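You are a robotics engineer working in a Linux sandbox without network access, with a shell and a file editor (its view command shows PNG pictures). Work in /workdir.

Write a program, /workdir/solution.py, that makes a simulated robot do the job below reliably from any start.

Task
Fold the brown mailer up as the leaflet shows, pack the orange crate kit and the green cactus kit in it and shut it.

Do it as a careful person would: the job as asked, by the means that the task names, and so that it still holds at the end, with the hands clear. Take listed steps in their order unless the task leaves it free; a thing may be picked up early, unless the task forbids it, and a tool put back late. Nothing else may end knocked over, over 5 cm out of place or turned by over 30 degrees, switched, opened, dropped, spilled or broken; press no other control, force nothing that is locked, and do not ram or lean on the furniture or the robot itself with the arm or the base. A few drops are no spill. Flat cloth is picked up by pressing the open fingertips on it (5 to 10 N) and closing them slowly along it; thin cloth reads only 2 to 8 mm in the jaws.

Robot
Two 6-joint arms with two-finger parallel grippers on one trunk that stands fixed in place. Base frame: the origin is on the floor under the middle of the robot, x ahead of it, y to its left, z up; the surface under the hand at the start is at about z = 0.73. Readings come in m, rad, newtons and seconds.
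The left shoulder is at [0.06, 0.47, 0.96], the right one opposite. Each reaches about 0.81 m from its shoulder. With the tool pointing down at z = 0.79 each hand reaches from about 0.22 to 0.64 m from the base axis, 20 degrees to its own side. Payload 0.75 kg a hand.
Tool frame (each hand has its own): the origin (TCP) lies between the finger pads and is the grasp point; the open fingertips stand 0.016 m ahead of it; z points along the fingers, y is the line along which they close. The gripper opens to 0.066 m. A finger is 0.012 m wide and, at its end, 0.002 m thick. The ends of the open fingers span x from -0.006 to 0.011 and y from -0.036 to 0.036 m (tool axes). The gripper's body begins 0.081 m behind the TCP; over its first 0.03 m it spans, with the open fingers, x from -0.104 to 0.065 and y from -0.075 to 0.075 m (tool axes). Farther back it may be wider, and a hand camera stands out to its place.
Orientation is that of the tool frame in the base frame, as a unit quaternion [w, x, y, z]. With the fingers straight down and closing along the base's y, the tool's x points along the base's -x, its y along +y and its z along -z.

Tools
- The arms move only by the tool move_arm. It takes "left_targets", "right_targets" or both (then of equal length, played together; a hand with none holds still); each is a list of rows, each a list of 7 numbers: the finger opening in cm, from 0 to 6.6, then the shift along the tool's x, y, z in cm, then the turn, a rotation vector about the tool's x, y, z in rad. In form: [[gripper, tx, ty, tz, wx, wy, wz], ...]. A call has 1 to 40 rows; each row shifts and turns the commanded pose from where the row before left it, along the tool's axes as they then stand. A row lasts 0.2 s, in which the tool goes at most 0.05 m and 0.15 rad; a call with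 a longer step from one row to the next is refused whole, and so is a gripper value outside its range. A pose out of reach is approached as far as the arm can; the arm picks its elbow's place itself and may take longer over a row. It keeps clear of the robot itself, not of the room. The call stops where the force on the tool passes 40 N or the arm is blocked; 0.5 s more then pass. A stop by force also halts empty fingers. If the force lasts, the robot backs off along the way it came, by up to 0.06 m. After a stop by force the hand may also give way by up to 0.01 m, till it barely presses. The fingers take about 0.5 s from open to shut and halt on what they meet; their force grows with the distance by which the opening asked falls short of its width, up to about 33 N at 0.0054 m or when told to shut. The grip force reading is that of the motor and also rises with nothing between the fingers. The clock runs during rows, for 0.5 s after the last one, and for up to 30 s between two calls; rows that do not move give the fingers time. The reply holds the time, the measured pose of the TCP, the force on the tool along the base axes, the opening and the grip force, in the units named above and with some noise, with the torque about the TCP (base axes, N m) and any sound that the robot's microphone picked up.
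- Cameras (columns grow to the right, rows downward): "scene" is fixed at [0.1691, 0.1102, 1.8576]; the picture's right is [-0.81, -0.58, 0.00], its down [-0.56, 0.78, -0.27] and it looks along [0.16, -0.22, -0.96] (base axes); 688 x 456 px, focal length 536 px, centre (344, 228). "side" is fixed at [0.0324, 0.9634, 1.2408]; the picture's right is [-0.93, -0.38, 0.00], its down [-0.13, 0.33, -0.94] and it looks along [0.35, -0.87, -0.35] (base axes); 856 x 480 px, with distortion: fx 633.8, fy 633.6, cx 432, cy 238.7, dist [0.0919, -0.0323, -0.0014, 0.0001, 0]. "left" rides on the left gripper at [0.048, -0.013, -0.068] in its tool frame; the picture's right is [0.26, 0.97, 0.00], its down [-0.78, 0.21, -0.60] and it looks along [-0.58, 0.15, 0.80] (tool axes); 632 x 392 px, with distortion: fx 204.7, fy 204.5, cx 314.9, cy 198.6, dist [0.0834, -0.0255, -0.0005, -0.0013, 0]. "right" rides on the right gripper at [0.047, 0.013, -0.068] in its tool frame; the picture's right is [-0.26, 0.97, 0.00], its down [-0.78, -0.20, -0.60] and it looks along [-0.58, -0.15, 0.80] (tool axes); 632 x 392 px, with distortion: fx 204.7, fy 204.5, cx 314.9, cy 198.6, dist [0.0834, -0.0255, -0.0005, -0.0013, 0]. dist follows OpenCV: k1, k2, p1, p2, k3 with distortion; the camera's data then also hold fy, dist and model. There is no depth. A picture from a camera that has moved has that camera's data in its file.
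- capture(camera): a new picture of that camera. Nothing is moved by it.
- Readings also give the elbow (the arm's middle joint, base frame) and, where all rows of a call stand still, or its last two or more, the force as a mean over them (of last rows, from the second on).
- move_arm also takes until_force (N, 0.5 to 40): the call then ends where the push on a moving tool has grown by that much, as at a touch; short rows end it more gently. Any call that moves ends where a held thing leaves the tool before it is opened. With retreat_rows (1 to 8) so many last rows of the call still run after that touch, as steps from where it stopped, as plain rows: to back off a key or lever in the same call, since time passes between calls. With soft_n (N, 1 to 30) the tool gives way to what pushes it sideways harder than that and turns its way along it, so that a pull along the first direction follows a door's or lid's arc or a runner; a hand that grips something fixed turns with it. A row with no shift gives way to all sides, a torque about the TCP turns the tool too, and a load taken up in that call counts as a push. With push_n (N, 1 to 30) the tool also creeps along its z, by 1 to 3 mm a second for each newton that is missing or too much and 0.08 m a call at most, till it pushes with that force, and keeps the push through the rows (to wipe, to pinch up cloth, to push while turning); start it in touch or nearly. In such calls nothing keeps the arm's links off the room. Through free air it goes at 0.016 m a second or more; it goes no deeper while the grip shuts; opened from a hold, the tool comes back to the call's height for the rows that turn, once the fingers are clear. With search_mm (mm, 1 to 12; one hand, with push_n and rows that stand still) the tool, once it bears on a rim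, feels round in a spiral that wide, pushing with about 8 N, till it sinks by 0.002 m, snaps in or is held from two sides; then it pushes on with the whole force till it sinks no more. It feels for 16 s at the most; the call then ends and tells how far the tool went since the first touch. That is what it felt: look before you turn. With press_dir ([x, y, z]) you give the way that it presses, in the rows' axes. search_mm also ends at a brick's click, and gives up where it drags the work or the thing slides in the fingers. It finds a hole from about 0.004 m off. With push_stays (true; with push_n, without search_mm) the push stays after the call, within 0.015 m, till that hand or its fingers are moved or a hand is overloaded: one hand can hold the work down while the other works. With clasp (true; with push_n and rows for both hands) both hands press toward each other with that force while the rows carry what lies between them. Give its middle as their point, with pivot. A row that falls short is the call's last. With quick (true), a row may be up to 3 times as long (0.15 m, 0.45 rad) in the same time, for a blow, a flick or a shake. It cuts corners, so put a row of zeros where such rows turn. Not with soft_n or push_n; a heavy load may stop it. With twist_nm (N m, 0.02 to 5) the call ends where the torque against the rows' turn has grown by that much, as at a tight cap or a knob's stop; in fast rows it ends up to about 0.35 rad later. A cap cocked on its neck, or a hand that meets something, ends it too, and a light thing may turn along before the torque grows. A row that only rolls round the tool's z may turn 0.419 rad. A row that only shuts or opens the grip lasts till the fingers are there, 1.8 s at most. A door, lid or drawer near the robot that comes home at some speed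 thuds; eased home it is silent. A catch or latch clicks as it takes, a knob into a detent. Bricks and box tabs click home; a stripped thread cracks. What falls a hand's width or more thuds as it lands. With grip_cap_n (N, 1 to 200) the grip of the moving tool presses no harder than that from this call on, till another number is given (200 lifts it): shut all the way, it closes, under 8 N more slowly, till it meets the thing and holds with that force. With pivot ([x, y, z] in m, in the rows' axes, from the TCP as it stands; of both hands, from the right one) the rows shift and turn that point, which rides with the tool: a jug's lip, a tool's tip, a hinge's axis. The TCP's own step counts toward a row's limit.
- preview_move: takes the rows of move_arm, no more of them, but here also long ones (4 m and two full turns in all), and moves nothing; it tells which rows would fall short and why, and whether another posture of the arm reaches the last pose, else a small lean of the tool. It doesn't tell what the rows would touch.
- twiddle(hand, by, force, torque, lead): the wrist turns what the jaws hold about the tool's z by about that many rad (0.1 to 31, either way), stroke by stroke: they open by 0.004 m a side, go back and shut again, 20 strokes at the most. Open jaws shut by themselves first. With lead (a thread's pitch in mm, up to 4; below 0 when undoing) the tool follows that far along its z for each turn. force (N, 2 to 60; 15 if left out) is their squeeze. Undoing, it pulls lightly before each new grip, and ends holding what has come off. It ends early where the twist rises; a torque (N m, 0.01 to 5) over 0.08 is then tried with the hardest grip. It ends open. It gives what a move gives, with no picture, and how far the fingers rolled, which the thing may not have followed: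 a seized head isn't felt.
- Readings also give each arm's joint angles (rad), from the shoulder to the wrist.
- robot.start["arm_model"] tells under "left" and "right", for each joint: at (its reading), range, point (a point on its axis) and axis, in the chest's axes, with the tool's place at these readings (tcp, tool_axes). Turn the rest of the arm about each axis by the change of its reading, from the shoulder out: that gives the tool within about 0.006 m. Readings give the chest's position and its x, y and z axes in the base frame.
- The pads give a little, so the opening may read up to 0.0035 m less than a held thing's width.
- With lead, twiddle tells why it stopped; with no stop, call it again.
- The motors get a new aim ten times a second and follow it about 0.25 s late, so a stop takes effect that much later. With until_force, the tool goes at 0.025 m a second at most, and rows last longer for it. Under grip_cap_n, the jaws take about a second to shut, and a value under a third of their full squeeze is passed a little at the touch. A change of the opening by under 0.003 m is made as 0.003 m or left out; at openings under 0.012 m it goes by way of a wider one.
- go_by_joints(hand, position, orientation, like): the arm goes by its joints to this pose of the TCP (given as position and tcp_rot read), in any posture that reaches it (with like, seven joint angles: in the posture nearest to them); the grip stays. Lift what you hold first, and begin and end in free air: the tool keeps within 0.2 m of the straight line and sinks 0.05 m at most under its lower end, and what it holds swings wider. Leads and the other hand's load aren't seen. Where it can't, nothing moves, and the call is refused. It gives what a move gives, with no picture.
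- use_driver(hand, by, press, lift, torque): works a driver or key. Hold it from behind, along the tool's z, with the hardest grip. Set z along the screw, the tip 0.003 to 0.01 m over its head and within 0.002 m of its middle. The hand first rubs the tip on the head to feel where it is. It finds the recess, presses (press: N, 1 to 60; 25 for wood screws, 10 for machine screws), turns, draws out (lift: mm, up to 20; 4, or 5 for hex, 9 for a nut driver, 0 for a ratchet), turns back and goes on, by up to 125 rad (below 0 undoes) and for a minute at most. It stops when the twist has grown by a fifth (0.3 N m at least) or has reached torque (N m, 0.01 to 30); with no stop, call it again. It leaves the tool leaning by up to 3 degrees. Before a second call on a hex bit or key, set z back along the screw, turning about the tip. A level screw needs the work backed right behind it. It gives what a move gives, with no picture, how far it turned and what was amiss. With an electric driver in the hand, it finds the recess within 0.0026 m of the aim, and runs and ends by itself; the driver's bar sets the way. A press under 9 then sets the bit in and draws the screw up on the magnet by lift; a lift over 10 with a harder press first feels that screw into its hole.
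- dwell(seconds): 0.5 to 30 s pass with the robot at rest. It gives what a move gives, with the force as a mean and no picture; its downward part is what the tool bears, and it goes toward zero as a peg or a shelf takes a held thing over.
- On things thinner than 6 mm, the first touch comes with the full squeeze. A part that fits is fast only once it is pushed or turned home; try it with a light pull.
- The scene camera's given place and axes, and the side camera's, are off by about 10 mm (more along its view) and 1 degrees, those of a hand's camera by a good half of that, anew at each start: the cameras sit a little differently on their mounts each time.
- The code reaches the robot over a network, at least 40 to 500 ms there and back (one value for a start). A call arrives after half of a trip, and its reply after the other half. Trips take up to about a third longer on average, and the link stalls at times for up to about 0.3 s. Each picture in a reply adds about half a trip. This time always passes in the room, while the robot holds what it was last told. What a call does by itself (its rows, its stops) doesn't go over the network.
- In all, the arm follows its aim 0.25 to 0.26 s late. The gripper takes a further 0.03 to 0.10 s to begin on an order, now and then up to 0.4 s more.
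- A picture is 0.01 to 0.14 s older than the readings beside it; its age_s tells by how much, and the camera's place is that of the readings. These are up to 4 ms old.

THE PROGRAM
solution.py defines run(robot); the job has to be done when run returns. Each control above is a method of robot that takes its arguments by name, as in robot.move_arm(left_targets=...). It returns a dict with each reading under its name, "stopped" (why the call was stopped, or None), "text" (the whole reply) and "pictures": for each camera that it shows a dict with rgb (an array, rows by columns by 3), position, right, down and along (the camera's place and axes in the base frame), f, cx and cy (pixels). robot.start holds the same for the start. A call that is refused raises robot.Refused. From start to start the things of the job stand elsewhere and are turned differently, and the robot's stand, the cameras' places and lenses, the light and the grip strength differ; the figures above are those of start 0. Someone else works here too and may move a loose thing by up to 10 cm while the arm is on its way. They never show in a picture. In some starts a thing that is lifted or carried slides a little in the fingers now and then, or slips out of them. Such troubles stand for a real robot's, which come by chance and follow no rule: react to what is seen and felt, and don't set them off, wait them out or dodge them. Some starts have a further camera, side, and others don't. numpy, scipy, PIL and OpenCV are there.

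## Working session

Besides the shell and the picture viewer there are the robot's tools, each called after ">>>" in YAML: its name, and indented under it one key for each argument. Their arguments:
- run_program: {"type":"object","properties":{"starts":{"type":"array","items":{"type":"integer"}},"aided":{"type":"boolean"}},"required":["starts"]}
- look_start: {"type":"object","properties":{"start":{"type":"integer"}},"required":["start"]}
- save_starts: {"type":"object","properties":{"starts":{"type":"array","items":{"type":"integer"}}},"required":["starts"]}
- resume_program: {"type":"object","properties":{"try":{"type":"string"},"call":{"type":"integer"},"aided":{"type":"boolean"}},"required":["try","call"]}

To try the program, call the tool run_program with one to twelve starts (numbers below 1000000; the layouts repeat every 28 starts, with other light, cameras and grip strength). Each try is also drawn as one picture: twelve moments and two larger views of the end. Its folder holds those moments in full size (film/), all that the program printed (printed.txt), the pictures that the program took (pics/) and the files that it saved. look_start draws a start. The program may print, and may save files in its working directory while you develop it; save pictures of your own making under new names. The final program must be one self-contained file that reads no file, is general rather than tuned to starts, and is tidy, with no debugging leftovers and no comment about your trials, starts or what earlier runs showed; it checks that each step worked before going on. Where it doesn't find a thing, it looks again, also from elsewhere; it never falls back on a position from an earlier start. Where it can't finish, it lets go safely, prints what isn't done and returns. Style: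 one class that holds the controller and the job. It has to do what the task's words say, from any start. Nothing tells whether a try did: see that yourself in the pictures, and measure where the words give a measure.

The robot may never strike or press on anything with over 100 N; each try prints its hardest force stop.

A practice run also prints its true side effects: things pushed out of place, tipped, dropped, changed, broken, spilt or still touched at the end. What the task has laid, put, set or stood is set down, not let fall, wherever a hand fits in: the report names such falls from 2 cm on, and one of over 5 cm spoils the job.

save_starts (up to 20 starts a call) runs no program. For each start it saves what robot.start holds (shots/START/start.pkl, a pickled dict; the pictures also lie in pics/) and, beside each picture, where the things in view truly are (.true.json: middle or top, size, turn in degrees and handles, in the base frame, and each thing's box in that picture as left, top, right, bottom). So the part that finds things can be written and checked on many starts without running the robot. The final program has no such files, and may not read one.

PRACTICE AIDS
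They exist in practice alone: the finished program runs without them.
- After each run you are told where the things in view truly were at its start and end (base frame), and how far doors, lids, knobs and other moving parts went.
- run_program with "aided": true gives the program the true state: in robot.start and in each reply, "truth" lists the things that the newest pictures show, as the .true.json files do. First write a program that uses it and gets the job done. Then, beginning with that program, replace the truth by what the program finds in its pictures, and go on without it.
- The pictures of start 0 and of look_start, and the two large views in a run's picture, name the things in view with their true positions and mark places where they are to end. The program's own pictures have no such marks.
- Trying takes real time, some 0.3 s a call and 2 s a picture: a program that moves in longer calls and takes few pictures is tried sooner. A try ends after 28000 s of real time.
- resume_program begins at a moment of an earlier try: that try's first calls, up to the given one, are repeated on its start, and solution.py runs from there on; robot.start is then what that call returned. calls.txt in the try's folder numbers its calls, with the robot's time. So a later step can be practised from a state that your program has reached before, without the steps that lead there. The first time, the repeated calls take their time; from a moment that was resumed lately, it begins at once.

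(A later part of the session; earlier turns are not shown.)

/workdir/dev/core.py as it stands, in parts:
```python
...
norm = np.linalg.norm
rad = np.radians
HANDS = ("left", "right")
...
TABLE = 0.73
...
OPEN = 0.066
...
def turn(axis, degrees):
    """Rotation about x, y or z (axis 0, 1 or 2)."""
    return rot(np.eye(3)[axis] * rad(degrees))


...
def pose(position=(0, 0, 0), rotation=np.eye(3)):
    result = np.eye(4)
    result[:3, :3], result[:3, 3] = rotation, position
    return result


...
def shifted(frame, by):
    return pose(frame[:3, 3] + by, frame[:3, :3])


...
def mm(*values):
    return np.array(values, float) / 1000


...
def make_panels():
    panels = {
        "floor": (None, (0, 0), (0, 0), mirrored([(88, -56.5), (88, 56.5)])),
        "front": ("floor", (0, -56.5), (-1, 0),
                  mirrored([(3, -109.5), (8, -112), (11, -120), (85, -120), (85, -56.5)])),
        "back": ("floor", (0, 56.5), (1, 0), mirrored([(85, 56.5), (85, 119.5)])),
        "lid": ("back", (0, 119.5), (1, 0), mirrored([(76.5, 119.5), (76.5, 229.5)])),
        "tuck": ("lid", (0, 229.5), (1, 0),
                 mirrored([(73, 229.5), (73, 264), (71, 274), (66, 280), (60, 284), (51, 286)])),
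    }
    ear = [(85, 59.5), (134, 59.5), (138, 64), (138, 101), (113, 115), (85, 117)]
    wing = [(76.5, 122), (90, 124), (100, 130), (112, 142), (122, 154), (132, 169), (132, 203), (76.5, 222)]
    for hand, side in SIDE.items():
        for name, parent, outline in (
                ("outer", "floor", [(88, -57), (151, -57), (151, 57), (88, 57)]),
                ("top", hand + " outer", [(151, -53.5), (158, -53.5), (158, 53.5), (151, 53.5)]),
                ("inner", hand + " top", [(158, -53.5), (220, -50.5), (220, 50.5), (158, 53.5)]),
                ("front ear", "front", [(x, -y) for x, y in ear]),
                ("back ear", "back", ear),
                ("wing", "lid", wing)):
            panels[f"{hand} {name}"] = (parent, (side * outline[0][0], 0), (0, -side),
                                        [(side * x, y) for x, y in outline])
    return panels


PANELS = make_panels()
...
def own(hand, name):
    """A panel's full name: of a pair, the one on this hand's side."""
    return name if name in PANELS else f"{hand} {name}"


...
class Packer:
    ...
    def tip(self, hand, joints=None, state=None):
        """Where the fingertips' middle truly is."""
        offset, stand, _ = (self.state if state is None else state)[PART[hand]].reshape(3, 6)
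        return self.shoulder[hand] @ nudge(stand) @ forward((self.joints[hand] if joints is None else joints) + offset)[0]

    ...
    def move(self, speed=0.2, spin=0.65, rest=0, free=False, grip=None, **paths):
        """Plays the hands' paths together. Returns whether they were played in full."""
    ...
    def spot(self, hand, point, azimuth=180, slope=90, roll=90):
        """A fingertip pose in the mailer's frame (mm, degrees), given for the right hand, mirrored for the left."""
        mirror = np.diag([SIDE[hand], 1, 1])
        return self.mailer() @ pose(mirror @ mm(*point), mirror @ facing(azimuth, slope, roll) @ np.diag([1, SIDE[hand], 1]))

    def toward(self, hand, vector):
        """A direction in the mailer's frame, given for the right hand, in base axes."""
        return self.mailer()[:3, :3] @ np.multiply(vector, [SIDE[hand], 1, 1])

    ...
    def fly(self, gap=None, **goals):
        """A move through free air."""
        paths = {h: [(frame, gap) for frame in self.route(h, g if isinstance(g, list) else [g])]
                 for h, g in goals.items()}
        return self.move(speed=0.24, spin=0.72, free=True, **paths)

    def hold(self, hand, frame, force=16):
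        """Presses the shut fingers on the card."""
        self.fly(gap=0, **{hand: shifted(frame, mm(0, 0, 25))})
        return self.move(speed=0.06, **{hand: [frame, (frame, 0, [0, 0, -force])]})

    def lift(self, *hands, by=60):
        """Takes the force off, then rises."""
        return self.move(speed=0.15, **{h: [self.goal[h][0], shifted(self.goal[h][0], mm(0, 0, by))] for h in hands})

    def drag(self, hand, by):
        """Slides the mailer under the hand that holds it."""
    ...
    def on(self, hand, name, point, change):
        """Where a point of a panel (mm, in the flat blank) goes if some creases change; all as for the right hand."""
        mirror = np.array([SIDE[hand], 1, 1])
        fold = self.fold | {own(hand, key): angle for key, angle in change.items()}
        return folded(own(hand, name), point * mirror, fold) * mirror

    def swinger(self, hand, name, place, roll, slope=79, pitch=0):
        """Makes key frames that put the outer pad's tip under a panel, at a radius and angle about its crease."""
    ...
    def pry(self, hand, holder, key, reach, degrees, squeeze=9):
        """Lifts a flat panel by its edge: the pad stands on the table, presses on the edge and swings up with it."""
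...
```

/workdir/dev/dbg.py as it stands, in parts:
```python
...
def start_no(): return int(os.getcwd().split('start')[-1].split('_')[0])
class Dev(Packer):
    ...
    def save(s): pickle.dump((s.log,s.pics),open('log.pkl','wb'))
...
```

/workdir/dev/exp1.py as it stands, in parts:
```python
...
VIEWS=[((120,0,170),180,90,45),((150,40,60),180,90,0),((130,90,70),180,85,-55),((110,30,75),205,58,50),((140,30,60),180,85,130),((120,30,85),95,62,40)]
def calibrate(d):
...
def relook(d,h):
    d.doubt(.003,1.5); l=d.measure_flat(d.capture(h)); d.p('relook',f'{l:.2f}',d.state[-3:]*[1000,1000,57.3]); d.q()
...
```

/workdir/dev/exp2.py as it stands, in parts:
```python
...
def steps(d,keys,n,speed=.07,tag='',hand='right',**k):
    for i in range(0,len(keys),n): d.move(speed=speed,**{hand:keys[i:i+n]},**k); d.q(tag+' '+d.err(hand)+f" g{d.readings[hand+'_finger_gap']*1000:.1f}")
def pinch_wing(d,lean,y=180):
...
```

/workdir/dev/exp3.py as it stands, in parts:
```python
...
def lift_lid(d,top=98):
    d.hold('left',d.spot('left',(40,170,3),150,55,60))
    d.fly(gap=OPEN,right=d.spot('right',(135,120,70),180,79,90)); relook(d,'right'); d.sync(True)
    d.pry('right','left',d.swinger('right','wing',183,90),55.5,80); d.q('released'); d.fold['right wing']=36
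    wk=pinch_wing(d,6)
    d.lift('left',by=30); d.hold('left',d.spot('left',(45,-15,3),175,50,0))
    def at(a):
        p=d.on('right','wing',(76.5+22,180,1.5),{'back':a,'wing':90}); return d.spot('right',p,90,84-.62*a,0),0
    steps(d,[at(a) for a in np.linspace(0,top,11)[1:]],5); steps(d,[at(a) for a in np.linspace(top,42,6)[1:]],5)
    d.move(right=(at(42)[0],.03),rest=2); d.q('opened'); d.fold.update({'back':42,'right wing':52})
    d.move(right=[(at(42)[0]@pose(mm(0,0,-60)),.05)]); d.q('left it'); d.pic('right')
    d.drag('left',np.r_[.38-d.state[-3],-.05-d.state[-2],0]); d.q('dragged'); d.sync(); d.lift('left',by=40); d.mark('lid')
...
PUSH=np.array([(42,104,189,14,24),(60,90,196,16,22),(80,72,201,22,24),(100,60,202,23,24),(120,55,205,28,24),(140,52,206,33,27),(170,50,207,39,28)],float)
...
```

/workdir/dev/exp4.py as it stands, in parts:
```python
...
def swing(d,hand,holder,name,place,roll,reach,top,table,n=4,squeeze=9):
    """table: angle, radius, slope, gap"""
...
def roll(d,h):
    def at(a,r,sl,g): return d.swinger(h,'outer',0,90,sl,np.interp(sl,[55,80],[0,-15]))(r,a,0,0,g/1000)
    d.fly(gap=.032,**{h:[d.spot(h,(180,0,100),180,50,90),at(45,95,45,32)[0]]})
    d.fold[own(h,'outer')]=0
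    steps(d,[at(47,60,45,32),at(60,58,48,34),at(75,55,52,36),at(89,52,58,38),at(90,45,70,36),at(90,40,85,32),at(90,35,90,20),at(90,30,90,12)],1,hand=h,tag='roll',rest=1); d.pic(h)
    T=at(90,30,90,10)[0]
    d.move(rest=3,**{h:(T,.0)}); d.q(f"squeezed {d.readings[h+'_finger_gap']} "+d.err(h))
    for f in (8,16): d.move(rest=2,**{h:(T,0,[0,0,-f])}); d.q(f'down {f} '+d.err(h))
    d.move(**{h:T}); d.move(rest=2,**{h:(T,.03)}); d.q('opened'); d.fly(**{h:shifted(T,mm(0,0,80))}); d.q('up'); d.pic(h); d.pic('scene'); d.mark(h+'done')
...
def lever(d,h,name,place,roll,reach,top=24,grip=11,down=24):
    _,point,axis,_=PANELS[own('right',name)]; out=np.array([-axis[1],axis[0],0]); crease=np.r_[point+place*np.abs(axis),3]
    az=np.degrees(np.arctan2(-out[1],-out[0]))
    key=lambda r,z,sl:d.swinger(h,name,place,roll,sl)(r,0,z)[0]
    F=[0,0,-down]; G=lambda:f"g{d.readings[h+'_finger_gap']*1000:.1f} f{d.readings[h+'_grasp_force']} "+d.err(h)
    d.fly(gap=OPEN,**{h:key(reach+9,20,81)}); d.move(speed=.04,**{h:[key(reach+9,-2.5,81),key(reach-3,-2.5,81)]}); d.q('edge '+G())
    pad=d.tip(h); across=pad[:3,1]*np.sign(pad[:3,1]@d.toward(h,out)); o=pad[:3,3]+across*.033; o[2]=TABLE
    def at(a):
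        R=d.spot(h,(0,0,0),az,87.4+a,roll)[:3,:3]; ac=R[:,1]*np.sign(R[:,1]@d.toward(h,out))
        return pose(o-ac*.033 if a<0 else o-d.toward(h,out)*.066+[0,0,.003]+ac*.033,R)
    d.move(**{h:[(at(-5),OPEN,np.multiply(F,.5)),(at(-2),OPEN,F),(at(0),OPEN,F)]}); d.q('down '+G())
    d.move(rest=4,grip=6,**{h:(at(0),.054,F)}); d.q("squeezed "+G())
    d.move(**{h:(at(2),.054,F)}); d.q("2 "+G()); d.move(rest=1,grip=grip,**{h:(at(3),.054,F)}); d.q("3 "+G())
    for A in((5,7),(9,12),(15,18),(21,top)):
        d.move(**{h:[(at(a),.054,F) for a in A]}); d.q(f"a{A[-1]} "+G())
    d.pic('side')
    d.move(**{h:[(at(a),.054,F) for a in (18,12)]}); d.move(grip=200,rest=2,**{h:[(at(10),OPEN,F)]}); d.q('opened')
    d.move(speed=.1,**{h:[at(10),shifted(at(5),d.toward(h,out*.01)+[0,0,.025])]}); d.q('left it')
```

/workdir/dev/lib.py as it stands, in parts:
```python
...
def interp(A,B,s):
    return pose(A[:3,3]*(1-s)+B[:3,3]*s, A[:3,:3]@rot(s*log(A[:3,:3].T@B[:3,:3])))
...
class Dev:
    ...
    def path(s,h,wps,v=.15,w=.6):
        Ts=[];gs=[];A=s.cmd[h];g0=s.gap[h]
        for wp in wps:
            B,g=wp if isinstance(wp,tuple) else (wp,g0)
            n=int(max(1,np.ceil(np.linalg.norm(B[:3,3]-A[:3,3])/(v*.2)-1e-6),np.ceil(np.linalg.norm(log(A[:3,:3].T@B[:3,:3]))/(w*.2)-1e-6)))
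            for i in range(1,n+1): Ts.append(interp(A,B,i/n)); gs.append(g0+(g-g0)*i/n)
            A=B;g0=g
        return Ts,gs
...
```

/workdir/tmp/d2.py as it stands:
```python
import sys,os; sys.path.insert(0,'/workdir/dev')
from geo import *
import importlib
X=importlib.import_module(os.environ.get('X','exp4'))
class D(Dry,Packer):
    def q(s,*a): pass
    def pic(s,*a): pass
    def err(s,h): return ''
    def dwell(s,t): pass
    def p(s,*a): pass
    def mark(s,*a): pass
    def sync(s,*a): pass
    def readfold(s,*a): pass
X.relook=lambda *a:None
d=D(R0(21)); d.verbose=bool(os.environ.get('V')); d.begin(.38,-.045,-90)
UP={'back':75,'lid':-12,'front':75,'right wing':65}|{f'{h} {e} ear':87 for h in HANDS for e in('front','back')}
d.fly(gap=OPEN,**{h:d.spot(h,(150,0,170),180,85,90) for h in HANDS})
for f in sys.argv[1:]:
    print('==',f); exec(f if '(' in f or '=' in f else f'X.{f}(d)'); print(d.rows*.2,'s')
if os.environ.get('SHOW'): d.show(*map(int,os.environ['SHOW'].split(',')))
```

```bash
cd /workdir
cat > dev/exp5.py <<'E'
from core import *
from exp1 import calibrate,relook,VIEWS
from exp2 import steps,pinch_wing
from exp3 import PUSH
P=dict(wall=25,ear=4,inner=12,outer=12,grip=15,eartop=152,s=38)
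def start(d,x=.338,y=-.045):
    d.fly(left=d.spot('left',(100,0,100)),right=d.spot('right',(170,0,100)))
    d.hold('left',d.spot('left',(20,45,3),185,68,80)); d.q('held')
    d.drag('left',np.r_[x-d.state[-3],y-d.state[-2],0]); d.q('dragged'); d.lift('left',by=25)
def lift_lid(d,top=98):
    d.hold('left',d.spot('left',(40,170,3),150,57,60))
    d.fly(gap=OPEN,right=d.spot('right',(135,120,70),180,79,90)); relook(d,'right'); d.sync(True)
    d.pry('right','left',d.swinger('right','wing',183,90),55.5,80); d.q('released'); d.fold['right wing']=36
    wk=pinch_wing(d,6)
    d.lift('left',by=30); d.hold('left',d.spot('left',(55,-20,3),175,58,0))
    def at(a):
        p=d.on('right','wing',(76.5+22,180,1.5),{'back':a,'wing':90}); return d.spot('right',p,90,84-.62*a,0),0
    steps(d,[at(a) for a in np.linspace(0,top,11)[1:]],10); d.dwell(4); steps(d,[at(a) for a in np.linspace(top,45,6)[1:]],5)
    d.move(right=(at(45)[0],.03),rest=2); d.fold.update({'back':42,'right wing':52})
    d.move(right=[(at(45)[0]@pose(mm(0,0,-60)),.05)]); d.q('left it'); d.pic('right'); d.sync()
    d.drag('left',np.r_[.378-d.state[-3],-.05-d.state[-2],0]); d.q('dragged'); d.sync(); d.lift('left',by=40); d.mark('lid')
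def lever(d,h,name,place,roll,reach,top=38,grip=15,down=26):
    _,point,axis,_=PANELS[own('right',name)]; out=np.array([-axis[1],axis[0],0])
    az=np.degrees(np.arctan2(-out[1],-out[0]))
    key=lambda r,z,sl:d.swinger(h,name,place,roll,sl)(r,0,z)[0]
    F=[0,0,-down]; G=lambda:f"g{d.readings[h+'_finger_gap']*1000:.1f} f{d.readings[h+'_grasp_force']} "+d.err(h)
    d.fly(gap=OPEN,**{h:key(reach+9,20,81)}); d.move(speed=.04,**{h:[key(reach+9,-1.5,81),key(reach-9,-1.5,81)]}); d.q('edge '+G())
    pad=d.tip(h); across=pad[:3,1]*np.sign(pad[:3,1]@d.toward(h,out)); o=pad[:3,3]+across*.033; o[2]=TABLE
    def at(a):
        R=d.spot(h,(0,0,0),az,87.4+a,roll)[:3,:3]; ac=R[:,1]*np.sign(R[:,1]@d.toward(h,out))
        return pose(o-ac*.033 if a<0 else o-d.toward(h,out)*.0655+[0,0,.003]+ac*.0325,R)
    d.move(**{h:[(at(-5),OPEN,np.multiply(F,.5)),(at(-2),OPEN,F),(at(0),OPEN,F)]}); d.q('down '+G())
    d.move(rest=2,grip=9,**{h:(at(0),.054,F)}); d.q("squeezed "+G())
    d.move(rest=1,grip=grip,**{h:(at(1.5),.054,F)}); d.q("1.5 "+G())
    for A in((4,7),(10,14),(20,26),(32,top)):
        d.move(**{h:[(at(a),.054,F) for a in A]}); d.q(f"a{A[-1]} "+G())
    d.dwell(4); d.move(**{h:[(at(a),.054,F) for a in (30,22)]}); d.move(grip=200,rest=2,**{h:[(at(20),OPEN,F)]}); d.q('opened')
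    d.move(speed=.1,**{h:[at(20),shifted(at(8),d.toward(h,out*.008)+[0,0,.03])]}); d.q('left it')
def lever_front(d):
    d.fly(gap=OPEN,left=d.spot('left',(170,-20,110),180,80,0),right=[d.spot('right',(130,0,130),180,85,0),d.spot('right',(60,-80,80),90,85,-90)])
    d.sync(); d.pic('right'); lever(d,'right','front',45,-90,63.5,grip=P['grip']); d.fold['front']=20; d.fly(right=d.spot('right',(110,-70,100),90,85,-90)); d.pic('right'); d.mark('pried')
def back(d,top=150):
    d.sync(); d.readfold('back'); b=d.fold['back']
    def at(a,x=48,off=3):
        r,az,sl,roll=[np.interp(a,PUSH[:,0],c) for c in PUSH.T[1:]]
        push=np.interp(a,[b,90,115,130],[0,2,2.5,5])
        return d.spot('right',d.on('right','back',(x,56.5+r,-off),{'back':a,'lid':0}),az,sl,roll),0,push*d.toward('right',turn(0,a)[:,2])
    d.fly(gap=0,right=[d.spot('right',(150,0,120),190,60,60),d.spot('right',(170,80,110),190,30,40),at(b-10,160)[0]])
    d.fly(gap=0,left=d.spot('left',(30,-35,80),90,65,-90)); d.hold('left',d.spot('left',(0,-30,3),90,58,-90),18); d.pic('left'); d.pic('right')
    d.move(speed=.1,right=[at(b-10)[0]]); d.q('in'); d.fold.update(back=0)
    steps(d,[at(a) for a in np.linspace(b,top,13)],13); d.dwell(P['wall']); d.q('top '+d.err('left'))
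    steps(d,[at(a)[0] for a in np.linspace(top,72,8)[1:]],8,speed=.1); d.move(right=at(72,160)[0])
    d.fold.update({'back':88,'lid':-15}); d.q('out'); d.pic('left'); d.pic('right'); d.lift('left',by=70); d.mark('back')
def sweeper(d,h,name,place,roll,reach,depth=12):
    def at(a,gap=OPEN,slope=79,off=0,depth=depth):
        key=d.swinger(h,name,place,roll,slope)
        if a>=slope: return key(reach-depth,a-np.degrees(off/(reach-depth)),gap=gap)
        T,g,f=key(reach,a,gap=gap); ac=T[:3,1]*np.sign(T[2,1]); T=shifted(T,T[:3,2]*depth/1000-ac*off/1000)
        low=TABLE+.001-(T[:3,3]-ac*gap/2)[2]
        return shifted(T,[0,0,max(low,0)]),g,f
    return at
def front(d,top=146):
    d.sync(); d.readfold('back','lid','front'); f=d.fold['front']
    d.fly(left=d.spot('left',(55,-95,80),90,79,-90),right=[d.spot('right',(180,40,110),190,40,50),d.spot('right',(100,20,90),180,55,80)])
    d.hold('right',d.spot('right',(70,22,3),178,56,83))
    at=sweeper(d,'left','front',55,-90,63.5)
    d.move(speed=.1,left=[at(f,off=9,depth=-25),at(f,off=9)]); d.q('under'); d.fold['front']=0
    steps(d,[at(a,gap=np.interp(a,[40,90],[OPEN,.025])) for a in np.linspace(f,top,16)],4,hand='left'); d.dwell(P['wall']); d.q('top')
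    d.move(speed=.1,left=[at(a,.025) for a in np.linspace(top,75,6)[1:]]+[at(75,.025,depth=-25)]); d.q('back'); d.fold['front']=88
    d.fly(left=d.spot('left',(130,-70,130),90,79,-90)); d.lift('right',by=75); d.pic('left'); d.pic('right'); d.pic('scene'); d.q(); d.mark('front')
def ear(d,h,name,holder):
    o=HANDS[h=='left']; s=1 if name=='back ear' else -1; d.sync(); top=P['eartop']
    az1,sl1,roll=(125,67,0) if s>0 else (215,57,120)
    def at(a,z=0,r=42):
        az=np.interp(a,[90,165],[180,az1]); sl=np.interp(a,[30,90,165],[60,66,sl1])
        return shifted(d.spot(h,d.on(h,name,(85+r,s*73,-3),{name:a,'back':90,'front':90}),az,sl,roll+az-180),mm(0,0,z))
    d.fly(gap=0,**{h:[d.spot(h,(150,0,100),180,65,roll)],o:d.spot(o,(holder[0]+20,holder[1],100),*holder[2:])})
    d.hold(o,d.spot(o,(*holder[:2],3),*holder[2:]))
    d.fly(**{h:[shifted(at(-32,45,50),d.toward(h,mm(30,0,0))),at(-32,0,50)]}); d.fold[own(h,name)]=-90
    steps(d,[at(a) for a in np.linspace(-15,top,12)],6,hand=h); d.dwell(P['ear']); d.q('top')
    d.move(speed=.1,**{h:[at(a) for a in np.linspace(top,72,6)[1:]]}); d.fold[own(h,name)]=88
    d.fly(**{h:shifted(at(72,80),d.toward(h,mm(30,0,0)))}); d.q('done'); d.pic(h); d.lift(o,by=80); d.pic(o)
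def ears(d):
    ear(d,'right','back ear',(58,-10,180,60,180)); ear(d,'right','front ear',(58,-10,180,60,180)); d.mark('ears1')
    ear(d,'left','back ear',(38,-14,180,72,180)); ear(d,'left','front ear',(38,-14,180,72,180)); d.pic('scene'); d.mark('ears')
def side(d,h,holder=(34,-10,180,79,180)):
    o=HANDS[h=='left']; d.sync()
    d.fly(gap=OPEN,**{h:d.spot(h,(190,0,110),180,79,90),o:d.spot(o,(holder[0]+5,holder[1],100),*holder[2:])})
    d.hold(o,d.spot(o,(*holder[:2],3),*holder[2:])); d.pic(h)
    d.pry(h,o,d.swinger(h,'inner',0,90),62,66,10); d.q('released')
    at0=sweeper(d,h,'inner',0,90,62,14); at=lambda a,**k:at0(a,np.interp(a,[40,100,150],[OPEN,.034,.024]),np.interp(a,[90,150],[79,65]),**k)
    d.move(speed=.1,**{h:[at(25,off=10,depth=-10),at(25,off=10)]})
    steps(d,[at(a) for a in np.linspace(28,158,14)],7,hand=h); d.dwell(P['inner']); d.q('top')
    d.move(speed=.12,**{h:[at(a) for a in (130,110,90,75)]}); d.fly(gap=OPEN,**{h:d.spot(h,(150,0,78),180,79,90)}); d.q('L'); d.fold[own(h,'inner')]=95; d.pic(h)
    from exp4 import swing
    at=swing(d,h,o,'outer',0,90,71.5,90,[(35,71.5,79,66),(65,60,79,66),(88,60,65,66)],n=8); d.dwell(P['outer']); d.q('top'); d.pic(h)
    d.move(speed=.12,**{h:[at(a,0) for a in (70,55,45)]}); d.q('down')
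    d.fly(**{h:[d.spot(h,(130,0,115),180,70,90)]}); d.q('clear'); d.fold[own(h,'outer')]=55; d.pic(h); d.mark(h+'L')
def jaws(d,h,outer,inner,y=0):
    """tips at these (x,z)"""
    v=np.subtract(inner,outer); sl=90-np.degrees(np.arctan2(v[1],-v[0])); m=np.add(inner,outer)/2
    return d.spot(h,(m[0],y,m[1]),180,sl,90)@pose(rotation=turn(1,np.interp(sl,[55,80],[0,-15]))),norm(v)/1000
def roll(d,h):
    s=P['s']
    def tips(a,rel,u):
        e=lambda t:np.array([np.cos(rad(t)),np.sin(rad(t))]); c=np.array([88,1.5])
        return c+u*e(a)+1.5*e(a-90),c+70*e(a)+s*e(a+rel)+1.5*e(a+rel-90)
    def at(a,rel,u): return jaws(d,h,*tips(a,rel,u))
    T,g=at(55,98,58); d.fly(gap=g,**{h:[d.spot(h,(170,0,115),180,50,90),T@pose(mm(0,0,-35))]})
    d.fold[own(h,'outer')]=0
    steps(d,[(T,g),at(72,100,52),at(89,105,46),at(89.5,120,42),at(90,135,38),at(90,150,34),at(90,162,32),jaws(d,h,(89.5,31),(79,31))],1,hand=h,tag='roll',rest=1); d.pic(h)
    T=jaws(d,h,(89.5,31),(80.5,31))[0]
    d.move(rest=3,**{h:(T,.0)}); d.q(f"squeezed {d.readings[h+'_finger_gap']} "+d.err(h))
    for f in (10,20): d.move(rest=2,**{h:(T,0,[0,0,-f])}); d.q(f'down {f} '+d.err(h))
    d.dwell(8); d.q('dwelt'); d.mark(h+'squeezed')
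    d.move(**{h:T}); d.move(rest=2,**{h:(T,.04)}); d.q('opened'); d.fly(**{h:shifted(T,mm(0,0,80))}); d.q('up'); d.pic(h); d.pic('scene'); d.mark(h+'done')
def A(d): start(d); lift_lid(d); lever_front(d); back(d); front(d); ears(d); side(d,'right'); roll(d,'right')
E
X=exp5 python3 tmp/d2.py "d.begin(.297,-.045,-90); d.readings.update({'left_grasp_force':0})" A | sed -E 's/ [lr]\.f[+-]\/[lr][fb]e=[0-9-]+//g' | awk 'NF>4'
```

```text
14 lift_lid:14>pinch_wing:13 r 6 r.f-/rw=2
15 lift_lid:14>pinch_wing:15 r 7 r.f+/rw=-1 r.f-/rw=-1
19 lift_lid:18>steps:8 r 20 r.f+/rw=-1 r.f-/rw=-1
27 lever_front:41>lever:27 r 6 r.rail/plate=10
43 A:117>back:50 r 6 r.f+/lid=3 r.f+/rw=3
49 hold:581>fly:577 r 2 r.rail/rw=-0 r.body/rw=5
50 front:65>hold:582 r 5 r.rail/rw=-1 r.body/rw=5
55 front:68>steps:8 l 4 HANDS 14 cmd 28 
56 A:117>front:69 l 7 HANDS 20 cmd 33 
58 front:70>lift:586 r 5 r.rail/rw=-0 r.body/rw=5 r.f+/rw=-1 r.f-/rw=-1
59 ear:77>fly:577 rl 24 r.f+/rw=-1 r.f-/rw=-1
60 hold:581>fly:577 l 2 l.rail/lw=4
61 ear:78>hold:582 l 5 l.rail/lw=-0
62 ear:79>fly:577 r 4 r.d405/lid=3 r.d405/rw=-0
63 ear:80>steps:8 r 7 r.d405/lid=2 r.d405/rw=-1
64 ear:80>steps:8 r 6 r.d405/rw=6 r.rail/rw=-1 r.f-/rw=-1 r.body/rw=6 r.rail/lid=0
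65 ears:84>ear:81 r 5 r.f-/rw=-0 r.rail/lid=2 r.rail/rw=-1 r.body/rw=3 r.d405/rw=6
67 ear:82>lift:586 l 5 l.rail/lw=-0
69 hold:581>fly:577 l 2 l.rail/lw=4
70 ear:78>hold:582 l 5 l.rail/lw=-0
72 ear:80>steps:8 r 7 r.rail/rw=-0
73 ear:80>steps:8 r 6 r.rail/rw=-0 r.body/rw=-0 r.d405/rw=0
74 ears:84>ear:81 r 5 r.rail/rw=-0 r.d405/rw=5 r.body/rw=0
76 ear:82>lift:586 l 5 l.rail/lw=-0
78 hold:581>fly:577 r 2 r.rail/rw=-1
79 ear:78>hold:582 r 5 r.rail/rw=-1 r.rail/lid=5
80 ear:79>fly:577 l 4 l.d405/lid=3 l.d405/lw=-1
81 ear:80>steps:8 l 7 l.d405/lid=2 l.d405/lw=-1 l.rail/lw=1
82 ear:80>steps:8 l 6 HANDS 12 cmd 30 l.rail/lw=-1 l.rail/lid=0
83 ears:85>ear:81 l 5 l.rail/lid=2 l.rail/lw=-1
85 ear:82>lift:586 r 5 r.rail/lid=5 r.rail/rw=-1
87 hold:581>fly:577 r 2 r.rail/rw=-1
88 ear:78>hold:582 r 5 r.rail/rw=-1 r.rail/lid=5
91 ear:80>steps:8 l 6 l.d405/lw=1
92 ears:85>ear:81 l 5 l.d405/lw=1
94 ear:82>lift:586 r 5 r.rail/lid=5 r.rail/rw=-1
97 side:89>hold:582 l 5 l.rail/lid=1 l.rail/lw=2
100 side:90>pry:626 rl 3 l.rail/lid=1 l.rail/lw=2
101 side:90>pry:628 rl 11 l.rail/lid=1 l.rail/lw=2
102 side:90>pry:630 rl 4 l.rail/lid=1 l.rail/lw=2
109 side:96>swing:17 r 5 r.rail/rw=7 r.f-/ri=2
110 swing:18>both:6 rl 3 r.f-/ri=1 r.rail/rw=7 l.rail/lid=1 l.rail/lw=2
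111 swing:19>both:6 rl 8 r.f-/ri=-1 r.rail/rw=7 l.rail/lid=1 l.rail/lw=2 r.f+/rw=3 r.d405/rw=2
112 swing:19>both:6 rl 7 HANDS 18 cmd 32 r.d405/rw=1 l.rail/lid=1 l.rail/lw=2 r.d405/lid=3 r.d405/tuck=7
113 A:117>side:97 r 4 r.d405/lid=4 r.d405/tuck=7 r.d405/rw=1 r.f-/ri=2
116 roll:111>steps:8 r 3 r.f-/ri=-1
117 roll:111>steps:8 r 2 r.f-/ri=3
118 roll:111>steps:8 r 3 r.d405/rw=2
119 roll:111>steps:8 r 1 r.d405/lid=8 r.d405/rw=-1
120 roll:111>steps:8 r 1 r.d405/lid=6 r.d405/rw=0
121 roll:111>steps:8 r 1 r.d405/lid=7 r.d405/rw=-0
122 roll:111>steps:8 r 1 r.d405/lid=7 r.d405/rw=-0
123 roll:111>steps:8 r 2 HANDS 13 cmd 41 r.d405/lid=5 r.d405/rw=-0
124 A:117>roll:113 r 1 HANDS 13 cmd 41 r.d405/lid=5 r.d405/rw=-1
125 A:117>roll:114 r 2 HANDS 13 cmd 33 r.d405/lid=5 r.d405/rw=-1
126 A:117>roll:114 r 2 HANDS 13 cmd 29 r.d405/lid=5 r.d405/rw=-1
127 A:117>roll:116 r 3 HANDS 13 cmd 32 r.d405/lid=5 r.d405/rw=-1
128 A:117>roll:116 r 1 HANDS 13 cmd 41 r.d405/lid=5 r.d405/rw=-1
```

```bash
cd /workdir; cat > solution.py <<'E'
import sys; sys.path.insert(0,'/workdir/dev')
from dbg import *
import exp5 as X
def run(robot):
    d=Dev(robot)
    if start_no()==77: X.P.update(wall=14,inner=5,outer=6,grip=13,s=42)
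    try: X.calibrate(d); d.mark('cal'); X.A(d)
    finally: d.save()
E
```

```text
(no output)
```

>>> run_program:
  starts: [49,77]
  aided: true

```text
start 49: the program ran to its end; ended at 393 s after 192 calls; force stops 2, the hardest at 40 N; side effects: mailer is still touched; picture: runs/025_start49/film.png
truly, at the start (base frame, m): brown mailer middle [0.297, -0.045, 0.731], turned -93.0 degrees; orange crate kit middle [0.491, 0.193, 0.738], turned -96.0 degrees; brown mailer inside top [0.301, -0.046, 0.733], turned -93.0 degrees; green cactus kit middle [0.346, 0.296, 0.739], turned -103.0 degrees; pink-potted cactus middle [0.43, 0.365, 0.753], turned -81.0 degrees; blue-potted cactus middle [0.49, 0.365, 0.745], turned -63.0 degrees; yellow-potted cactus middle [0.49, 0.425, 0.747], turned -72.0 degrees; red-potted cactus middle [0.43, 0.425, 0.745], turned -90.0 degrees; white-potted cactus middle [0.55, 0.365, 0.749], turned -45.0 degrees; black-potted cactus middle [0.55, 0.425, 0.753], turned -54.0 degrees; bare slate base middle [0.487, 0.55, 0.738], turned -90.0 degrees; brown mailer front wall middle [0.209, -0.04, 0.731], turned to 0.0 degrees (shut 90.0, open 0.0); brown mailer right outer wall middle [0.29, -0.165, 0.731], turned to -0.0 degrees (shut 90.0, open 0.0); brown mailer back wall middle [0.385, -0.051, 0.731], turned to -0.0 degrees (shut 90.0, open 0.0); brown mailer right front ear middle [0.204, -0.15, 0.731], turned to -0.0 degrees (shut 90.0, open 0.0); brown mailer right wall top middle [0.288, -0.2, 0.731], turned to 0.0 degrees (shut 90.0, open 0.0)
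truly, at the end (base frame, m): brown mailer middle [0.408, -0.091, 0.731], turned -101.0 degrees; orange crate kit middle [0.523, 0.194, 0.738], turned -63.0 degrees; brown mailer inside top [0.412, -0.092, 0.733], turned -101.0 degrees; green cactus kit middle [0.346, 0.296, 0.739], turned -103.0 degrees; brown mailer left outer wall middle [0.431, 0.027, 0.732], turned to 0.0 degrees (shut 90.0, open 0.0); brown mailer left back ear middle [0.472, -0.003, 0.766], turned to 55.1 degrees (shut 90.0, open 0.0); brown mailer right inner wall middle [0.389, -0.188, 0.806], turned to 90.5 degrees (shut 90.0, open 0.0); brown mailer left wall top middle [0.438, 0.061, 0.732], turned to 0.0 degrees (shut 90.0, open 0.0); brown mailer left front ear middle [0.344, 0.034, 0.736], turned to 0.7 degrees (shut 90.0, open 0.0); brown mailer right lid wing middle [0.471, -0.198, 0.849], turned to 49.3 degrees (shut 90.0, open 0.0); brown mailer right wall top middle [0.384, -0.212, 0.788], turned to 1.6 degrees (shut 90.0, open 0.0); brown mailer right back ear middle [0.432, -0.184, 0.768], turned to 87.0 degrees (shut 90.0, open 0.0); brown mailer left inner wall middle [0.444, 0.095, 0.732], turned to -0.0 degrees (shut 90.0, open 0.0); brown mailer back wall middle [0.472, -0.104, 0.762], turned to 72.5 degrees (shut 90.0, open 0.0); brown mailer lid middle [0.505, -0.11, 0.841], turned to -7.7 degrees (shut 90.0, open 0.0); brown mailer right outer wall middle [0.387, -0.194, 0.758], turned to 57.8 degrees (shut 90.0, open 0.0)
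truly, parts that move: brown mailer front wall turns from 90 (shut) to 0 (open) degrees: 0 at the start, 0 to 17.5 on the way, 7.4 at the end; brown mailer right outer wall turns from 90 (shut) to 0 (open) degrees: -0 at the start, -0.1 to 100.5 on the way, 57.8 at the end; brown mailer back wall turns from 90 (shut) to 0 (open) degrees: -0 at the start, -0.1 to 131.1 on the way, 72.5 at the end; brown mailer right front ear turns from 90 (shut) to 0 (open) degrees: -0 at the start, -0 to 0.2 on the way, 0.1 at the end; brown mailer right wall top turns from 90 (shut) to 0 (open) degrees: 0 at the start, -0.7 to 13.1 on the way, 1.6 at the end; brown mailer left outer wall turns from 90 (shut) to 0 (open) degrees: -0 at the start, -0.1 to 0.8 on the way, 0 at the end; brown mailer left wall top turns from 90 (shut) to 0 (open) degrees: 0 at the start, 0 to 0 on the way, 0 at the end; brown mailer right inner wall turns from 90 (shut) to 0 (open) degrees: 0 at the start, -0.3 to 149.3 on the way, 90.5 at the end

start 77: the program ran to its end; ended at 353 s after 192 calls; force stops 3, the hardest at 40 N; side effects: none; picture: runs/025_start77/film.png
truly, at the start (base frame, m): brown mailer middle [0.297, -0.045, 0.731], turned -93.0 degrees; orange crate kit middle [0.491, 0.193, 0.738], turned -96.0 degrees; brown mailer inside top [0.301, -0.046, 0.733], turned -93.0 degrees; green cactus kit middle [0.346, 0.296, 0.739], turned -103.0 degrees; brown mailer front wall middle [0.209, -0.04, 0.731], turned to 0.0 degrees (shut 90.0, open 0.0); brown mailer back wall middle [0.385, -0.051, 0.731], turned to -0.0 degrees (shut 90.0, open 0.0); brown mailer left outer wall middle [0.304, 0.074, 0.731], turned to -0.0 degrees (shut 90.0, open 0.0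); brown mailer right outer wall middle [0.29, -0.165, 0.731], turned to -0.0 degrees (shut 90.0, open 0.0); brown mailer left front ear middle [0.217, 0.07, 0.731], turned to -0.0 degrees (shut 90.0, open 0.0); brown mailer right front ear middle [0.204, -0.15, 0.731], turned to -0.0 degrees (shut 90.0, open 0.0); brown mailer left inner wall middle [0.308, 0.143, 0.731], turned to 0.0 degrees (shut 90.0, open 0.0); brown mailer left back ear middle [0.39, 0.059, 0.731], turned to 0.0 degrees (shut 90.0, open 0.0); brown mailer right back ear middle [0.377, -0.16, 0.731], turned to 0.0 degrees (shut 90.0, open 0.0); brown mailer left wall top middle [0.306, 0.109, 0.731], turned to 0.0 degrees (shut 90.0, open 0.0); brown mailer right wall top middle [0.288, -0.2, 0.731], turned to 0.0 degrees (shut 90.0, open 0.0); brown mailer lid middle [0.471, -0.056, 0.731], turned to -0.0 degrees (shut 90.0, open 0.0)
truly, at the end (base frame, m): brown mailer middle [0.451, 0.032, 0.731], turned -104.0 degrees; orange crate kit middle [0.573, 0.245, 0.738], turned -56.0 degrees; brown mailer inside top [0.455, 0.031, 0.733], turned -104.0 degrees; green cactus kit middle [0.346, 0.296, 0.739], turned -103.0 degrees; brown mailer right inner wall middle [0.418, -0.105, 0.788], turned to 88.4 degrees (shut 90.0, open 0.0); brown mailer back wall middle [0.516, 0.016, 0.761], turned to 71.1 degrees (shut 90.0, open 0.0); brown mailer front wall middle [0.366, 0.052, 0.737], turned to 9.4 degrees (shut 90.0, open 0.0); brown mailer right back ear middle [0.472, -0.072, 0.767], turned to 63.2 degrees (shut 90.0, open 0.0); brown mailer right outer wall middle [0.423, -0.082, 0.744], turned to 23.1 degrees (shut 90.0, open 0.0); brown mailer right wall top middle [0.415, -0.113, 0.758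], turned to 1.5 degrees (shut 90.0, open 0.0); brown mailer right front ear middle [0.341, -0.055, 0.737], turned to 0.4 degrees (shut 90.0, open 0.0); brown mailer right lid wing middle [0.513, -0.078, 0.849], turned to 50.1 degrees (shut 90.0, open 0.0); brown mailer left back ear middle [0.52, 0.118, 0.767], turned to 53.0 degrees (shut 90.0, open 0.0); brown mailer lid middle [0.55, 0.008, 0.84], turned to -8.3 degrees (shut 90.0, open 0.0); brown mailer left outer wall middle [0.479, 0.148, 0.731], turned to -0.0 degrees (shut 90.0, open 0.0); brown mailer left front ear middle [0.393, 0.159, 0.737], turned to 0.2 degrees (shut 90.0, open 0.0)
truly, parts that move: brown mailer front wall turns from 90 (shut) to 0 (open) degrees: 0 at the start, 0 to 26.2 on the way, 9.4 at the end; brown mailer back wall turns from 90 (shut) to 0 (open) degrees: -0 at the start, -0.1 to 131.7 on the way, 71.1 at the end; brown mailer left outer wall turns from 90 (shut) to 0 (open) degrees: -0 at the start, -0.1 to 0.6 on the way, -0 at the end; brown mailer right outer wall turns from 90 (shut) to 0 (open) degrees: -0 at the start, -0 to 77.8 on the way, 23.1 at the end; brown mailer left front ear turns from 90 (shut) to 0 (open) degrees: -0 at the start, -0 to 0.3 on the way, 0.2 at the end; brown mailer right front ear turns from 90 (shut) to 0 (open) degrees: -0 at the start, -0 to 0.6 on the way, 0.4 at the end; brown mailer left inner wall turns from 90 (shut) to 0 (open) degrees: 0 at the start, -0.1 to 0 on the way, -0.1 at the end; brown mailer left back ear turns from 90 (shut) to 0 (open) degrees: 0 at the start, 0 to 63 on the way, 53 at the end
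```

```bash
cd /workdir; dev/L 25 49 14
```

```text
41 59s pinched g1.8 f32.8 | 0.339 -0.038 -94.0 0 rlw=90
45 70s r e[15. -11.1 7.8] F[4.5 -3.3 9.5] g2.0 | 0.33 -0.042 -99.0 0 bw=77 lfe=1 low=1 lid=5 rlw=88 tf=-1
47 77s r e[-0.2 0.6 0.2] F[-7.3 -9.3 2.8] g1.8 | 0.34 -0.04 -93.0 0 bw=36 lfe=1 low=1 lid=12 rlw=91 tf=-1
49 80s left it | 0.34 -0.04 -93.0 0 bw=38 lfe=1 low=1 lid=1 rlw=52 tf=-1
51 82s dragged | 0.383 -0.043 -92.0 0 bw=33 lfe=1 lid=-1 rlw=51
CHECKPOINT lid call 52 clock 83.7
56 91s edge g65.7 f0.3 r e[-0.5 2.8 1.6] F[-4.9 -6.8 2.] | 0.391 -0.043 -92.0 0 bw=33 lfe=1
57 93s down g65.4 f0.1 r e[-0.5 0. -0.7] F[-6.1 -6.8 26.5] | 0.391 -0.043 -92.0 0 bw=33 lfe=1
58 99s squeezed g64.8 f7.5 r e[-0.5 0.1 -0.7] F[-4.2 -6.4 27.4] | 0.391 -0.042 -92.0 0 bw=33 lfe=1
59 100s 1.5 g64.5 f12.5 r e[-0.4 0.1 -0.5] F[-5.4 -7. 26.4] | 0.391 -0.042 -92.0 0 bw=33 fw=2 lfe=1
60 102s a7 g64.3 f16.6 r e[-0.1 0.1 -0.6] F[-6.6 -9.8 28.1] | 0.391 -0.042 -92.0 0 bw=33 fw=7 lfe=1
61 103s a14 g64.1 f15.7 r e[-0.1 0.3 -0.8] F[-8.6 -10.3 28.3] | 0.391 -0.042 -92.0 0 bw=33 fw=14 lfe=1
 STOPPED stopped in row 2 (right hand): the force on the tool passed its limit at 40 N (the readings are from after the
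62 104s a26 g65.7 f0.0 r e[0. 0. 0.] F[2.6 2.9 1.] | 0.393 -0.042 -92.0 0 bw=33 fw=6 lfe=1
63 106s a38 g50.5 f0.0 r e[2. 3.2 -5.3] F[-12.3 -14.4 33.2] | 0.392 -0.042 -92.0 0 bw=33 fw=6 lfe=1
66 113s opened | 0.394 -0.041 -92.0 0 bw=33 fw=6 lfe=1 low=1
67 115s left it | 0.394 -0.042 -92.0 0 bw=33 fw=6 lfe=1
CHECKPOINT pried call 69 clock 116.3
76 128s in | 0.394 -0.043 -92.0 0 bw=34 fw=6 lfe=1 lid=-1 rlw=51 tf=-1
77 132s r e[16.3 0.6 12.8] F[14.1 2.8 5.2] g0.0 | 0.394 -0.043 -92.0 0 bw=127 fw=6 lfe=1 lid=-15 rlw=51
78 158s top l e[1.4 0.5 -0.9] F[-2.9 4.7 20.6] | 0.394 -0.043 -92.0 0 bw=131 fw=6 lfe=1 lid=-21 rlw=51
79 160s r e[0.1 1.2 0.2] F[-10.2 -2.9 5.1] g0.0 | 0.394 -0.043 -92.0 0 bw=79 fw=6 lfe=1 lid=-8 rlw=51 tf=-1
80 161s out | 0.394 -0.043 -92.0 0 bw=74 fw=6 lfe=1 rlw=51
CHECKPOINT back call 83 clock 163.9
87 172s under | 0.394 -0.043 -92.0 0 bw=73 fw=6 lfe=1 lid=-8 rlw=51
88 173s l e[-7.4 1.2 -7.9] F[-1.8 -0.4 -8.7] g65.9 | 0.396 -0.043 -93.0 0 bw=73 fw=18 lfe=1 lid=-8 rlw=51
89 174s l e[0.9 1.1 -3.2] F[-2.5 5. -2.] g40.2 | 0.4 -0.042 -95.0 0 bw=72 fw=7 lfe=1 lid=-8 rlw=51
90 176s l e[1.5 0.6 1.1] F[-6.2 11.1 3.] g25.1 | 0.4 -0.042 -95.0 0 bw=72 fw=7 lfe=1 rlw=51
91 178s l e[0.5 -0.2 1.3] F[-7.3 11.7 2.8] g25.1 | 0.4 -0.042 -95.0 0 bw=72 fw=7 lfe=1 rlw=51
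92 203s top | 0.4 -0.042 -95.0 0 bw=72 fw=7 lfe=1 rlw=51
93 206s back | 0.4 -0.042 -95.0 0 bw=72 fw=7 lfe=1 lid=-8 rlw=51
98 208s | 0.4 -0.042 -95.0 0 bw=72 fw=7 lfe=1 lid=-8 rlw=51 tf=-1
CHECKPOINT front call 98 clock 208.4
103 222s r e[2.5 0. 0.7] F[1.5 -0.6 -4.8] g0.0 | 0.4 -0.042 -95.0 0 bw=85 fw=7 lfe=1 rbe=64 rlw=51
104 224s r e[4.7 -10.1 -3.] F[-6.1 -10.1 4.2] g0.0 | 0.404 -0.041 -92.0 0 bw=80 fw=7 lfe=1 lid=-7 rbe=139 rlw=107
105 228s top | 0.404 -0.041 -92.0 0 bw=80 fw=7 lfe=1 lid=-7 rbe=139 rlw=107
107 231s done | 0.405 -0.041 -92.0 0 bw=74 fw=7 lfe=1 rbe=80 rlw=61
115 244s r e[1.7 0.8 0.1] F[-5.3 -3.7 3.1] g0.0 | 0.405 -0.042 -91.0 0 bw=73 fw=7 lfe=1 rbe=80
116 246s r e[1.6 0.6 2.] F[-5.7 -5.9 2.5] g0.0 | 0.405 -0.042 -91.0 0 bw=73 fw=7 lfe=1 rbe=80
117 250s top | 0.405 -0.042 -92.0 0 bw=73 fw=7 lfe=1 rbe=80
119 253s done | 0.405 -0.042 -92.0 0 bw=73 fw=7 lfe=1 rbe=80 rlw=61
CHECKPOINT ears1 call 122 clock 255.2
127 268s l e[3.2 2.5 0.4] F[3.9 -0.6 -4.6] g0.0 | 0.406 -0.043 -91.0 0 bw=76 fw=7 lbe=62 lfe=1 llw=-1 rbe=80
128 269s l e[-1.4 -2.3 -0.7] F[-7.7 9.2 4.4] g0.0 | 0.419 -0.054 -103.0 0 bw=75 fw=7 lbe=68 lfe=1 llw=4 rbe=80
129 274s top | 0.419 -0.054 -103.0 0 bw=74 fw=7 lbe=56 lfe=1 llw=4 rbe=80
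131 277s done | 0.419 -0.054 -103.0 0 bw=74 fw=7 lbe=56 lfe=1 llw=4 rbe=80
139 289s l e[0.2 0.5 0.1] F[-7.8 6.6 2.2] g0.0 | 0.418 -0.053 -103.0 0 bw=74 fw=7 lbe=56 lfe=1 llw=4 rbe=80
140 291s l e[1.7 2.5 -1.2] F[-11.1 10.7 3.6] g0.0 | 0.418 -0.053 -103.0 0 bw=74 fw=7 lbe=56 lfe=1 rbe=80 rlw=49
141 296s top | 0.418 -0.053 -103.0 0 bw=74 fw=7 lbe=56 lfe=1 rbe=80 rlw=49
143 299s done | 0.418 -0.053 -103.0 0 bw=74 fw=7 lbe=56 lfe=1 llw=4 rbe=80
CHECKPOINT ears call 147 clock 300.7
154 312s pressed | 0.418 -0.053 -103.0 0 bw=74 fw=7 lbe=55 lfe=1 lid=-7 rbe=80
 l e[3.2 2. -0.1] F[8.3 9.1 20.6] | r e[-0.8 2.6 2.7] F[-5.6 -17.8 12.7]
155 315s pried | 0.418 -0.053 -103.0 0 bw=74 fw=7 lbe=55 lfe=1 rbe=80 riw=49 rlw=49 rwt=11
 l e[2.9 1.9 0.3] F[-1.3 9.7 19.1] | r e[-2.1 -3.6 -3.3] F[-3.9 -9.3 7.4]
156 316s released | 0.418 -0.053 -103.0 0 bw=74 fw=7 lbe=55 lfe=1 lid=-7 rbe=80 riw=20 rlw=49 rwt=-1
158 320s r e[-1.5 -4. -0.3] F[-5.9 -7.7 3.] g40.7 | 0.418 -0.053 -103.0 0 bw=74 fw=7 lbe=55 lfe=1 rbe=80 riw=53 rlw=49 row=10 rwt=13
159 323s r e[1.8 -0.3 1.2] F[-2.4 -4.3 5.7] g23.5 | 0.418 -0.053 -103.0 0 bw=74 fw=7 lbe=55 lfe=1 rbe=80 riw=148 rlw=49 row=1 rwt=9
160 336s top | 0.418 -0.053 -103.0 0 bw=74 fw=7 lbe=55 lfe=1 rbe=80 riw=149 rlw=49 row=1 rwt=9
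162 338s L | 0.418 -0.053 -103.0 0 bw=74 fw=7 lbe=55 lfe=1 rbe=80 riw=89 rlw=49 row=1 rwt=1
166 343s press r e[0.3 2.6 2.5] F[-7.4 -18.9 9.6] l e[3.2 2.2 -0.1] F[3.1 12.6 22.2] | 0.418 -0.053 -103.0 0 bw=70 fw=7 lbe=55 lfe=1 low=1 rbe=80 riw=94 rlw=49 row=1 rwt=2
167 345s swing r e[-4. 3.4 -1.1] F[-6.2 -9.8 2.5] l e[3. 2.1 0.3] F[1.9 5.4 20.] | 0.418 -0.053 -103.0 0 bw=70 fw=7 lbe=55 lfe=1 low=1 rbe=80 riw=90 rlw=49 row=50 rwt=2
168 347s swing r e[-1.1 -1.7 -1.8] F[8. 6.8 -5.2] l e[2.8 2.3 0.5] F[-4.1 6.3 19.4] | 0.418 -0.053 -103.0 0 bw=69 fw=7 lbe=55 lfe=1 low=1 lid=-7 rbe=88 riw=90 rlw=49 row=87 rwt=2
169 360s top | 0.418 -0.053 -103.0 0 bw=69 fw=7 lbe=55 lfe=1 low=1 lid=-7 rbe=88 riw=90 rlw=49 row=87 rwt=2
171 362s down | 0.418 -0.053 -103.0 0 bw=69 fw=7 lbe=55 lfe=1 low=1 rbe=80 riw=90 rlw=49 row=49 rwt=2
172 363s clear | 0.418 -0.053 -103.0 0 bw=69 fw=7 lbe=55 lfe=1 low=1 rbe=80 riw=90 rlw=49 row=49 rwt=2
CHECKPOINT rightL call 173 clock 363.0
175 366s roll r e[3.1 -0.3 12.2] F[-15.4 -16.3 23.2] g39.2 | 0.42 -0.051 -102.0 0 bw=69 fw=7 lbe=55 lfe=1 rbe=87 riw=108 rlw=49 row=52 rwt=5
176 368s roll r e[5.7 9. 20.2] F[-7.6 -7. 14.2] g41.2 | 0.42 -0.051 -102.0 0 bw=73 fw=7 lbe=55 lfe=1 rbe=136 riw=107 rlw=49 row=76 rwt=5
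177 369s roll r e[7.3 15.1 23.9] F[-5.5 -5.1 19.] g41.2 | 0.42 -0.051 -102.0 0 bw=79 fw=7 lbe=55 lfe=1 lid=-8 rbe=163 riw=104 rlw=49 row=94 rwt=5
178 370s roll r e[7.8 19.2 27.4] F[-5.3 -5.3 20.3] g36.0 | 0.42 -0.051 -102.0 0 bw=80 fw=7 lbe=55 lfe=1 lid=-8 rbe=163 riw=102 rlw=49 row=97 rwt=5
179 372s roll r e[8.5 21.7 31.7] F[-7.3 -5. 24.1] g29.0 | 0.42 -0.051 -102.0 0 bw=78 fw=7 lbe=55 lfe=1 lid=-8 rbe=160 riw=100 rlw=49 row=99 rwt=6
180 373s roll r e[9.4 24.5 34.2] F[-7.9 -4.8 25.8] g20.9 | 0.42 -0.051 -102.0 0 bw=77 fw=7 lbe=55 lfe=1 lid=-8 rbe=159 riw=99 rlw=49 row=100 rwt=6
181 374s roll r e[9.9 26.4 35.3] F[-5.4 -3.2 25.3] g13.7 | 0.42 -0.051 -102.0 0 bw=77 fw=7 lbe=55 lfe=1 lid=-8 rbe=158 riw=99 rlw=49 row=100 rwt=6
182 375s roll r e[10.6 27.4 37.1] F[-6.5 -3.5 28.5] g9.7 | 0.42 -0.051 -102.0 0 bw=76 fw=7 lbe=55 lfe=1 lid=-8 rbe=158 riw=98 rlw=49 row=100 rwt=7
184 377s squeezed 0.0 r e[10.7 26.4 34.8] F[2.9 8.2 26.] | 0.42 -0.051 -102.0 0 bw=76 fw=7 lbe=55 lfe=1 lid=-8 rbe=157 riw=98 rlw=49 row=100 rwt=7
185 378s down 10 r e[10.7 26.4 34.7] F[-0.5 4.5 31.7] | 0.42 -0.051 -102.0 0 bw=76 fw=7 lbe=55 lfe=1 lid=-8 rbe=157 riw=98 rlw=49 row=100 rwt=7
 STOPPED stopped in row 4 (right hand): the force on the tool passed its limit at 40 N (the readings are from after the
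186 380s down 20 r e[0. 0. 0.] F[-1.1 -1.1 1.2] | 0.42 -0.051 -102.0 0 bw=72 fw=7 lbe=55 lfe=1 lid=-8 rbe=107 riw=101 rlw=49 row=93 rwt=3
187 389s dwelt | 0.42 -0.052 -102.0 0 bw=72 fw=7 lbe=55 lfe=1 lid=-8 rbe=92 riw=103 rlw=49 row=88 rwt=3
CHECKPOINT rightsqueezed call 187 clock 388.6
189 391s opened | 0.416 -0.066 -102.0 0 bw=72 fw=7 lbe=55 lfe=1 lid=-8 rbe=88 riw=118 rlw=49 row=88 rwt=2
190 393s up | 0.408 -0.091 -101.0 0 bw=72 lbe=55 lfe=1 lid=-8 rbe=87 riw=91 rlw=49 row=58 rwt=2
CHECKPOINT rightdone call 192 clock 392.6
```

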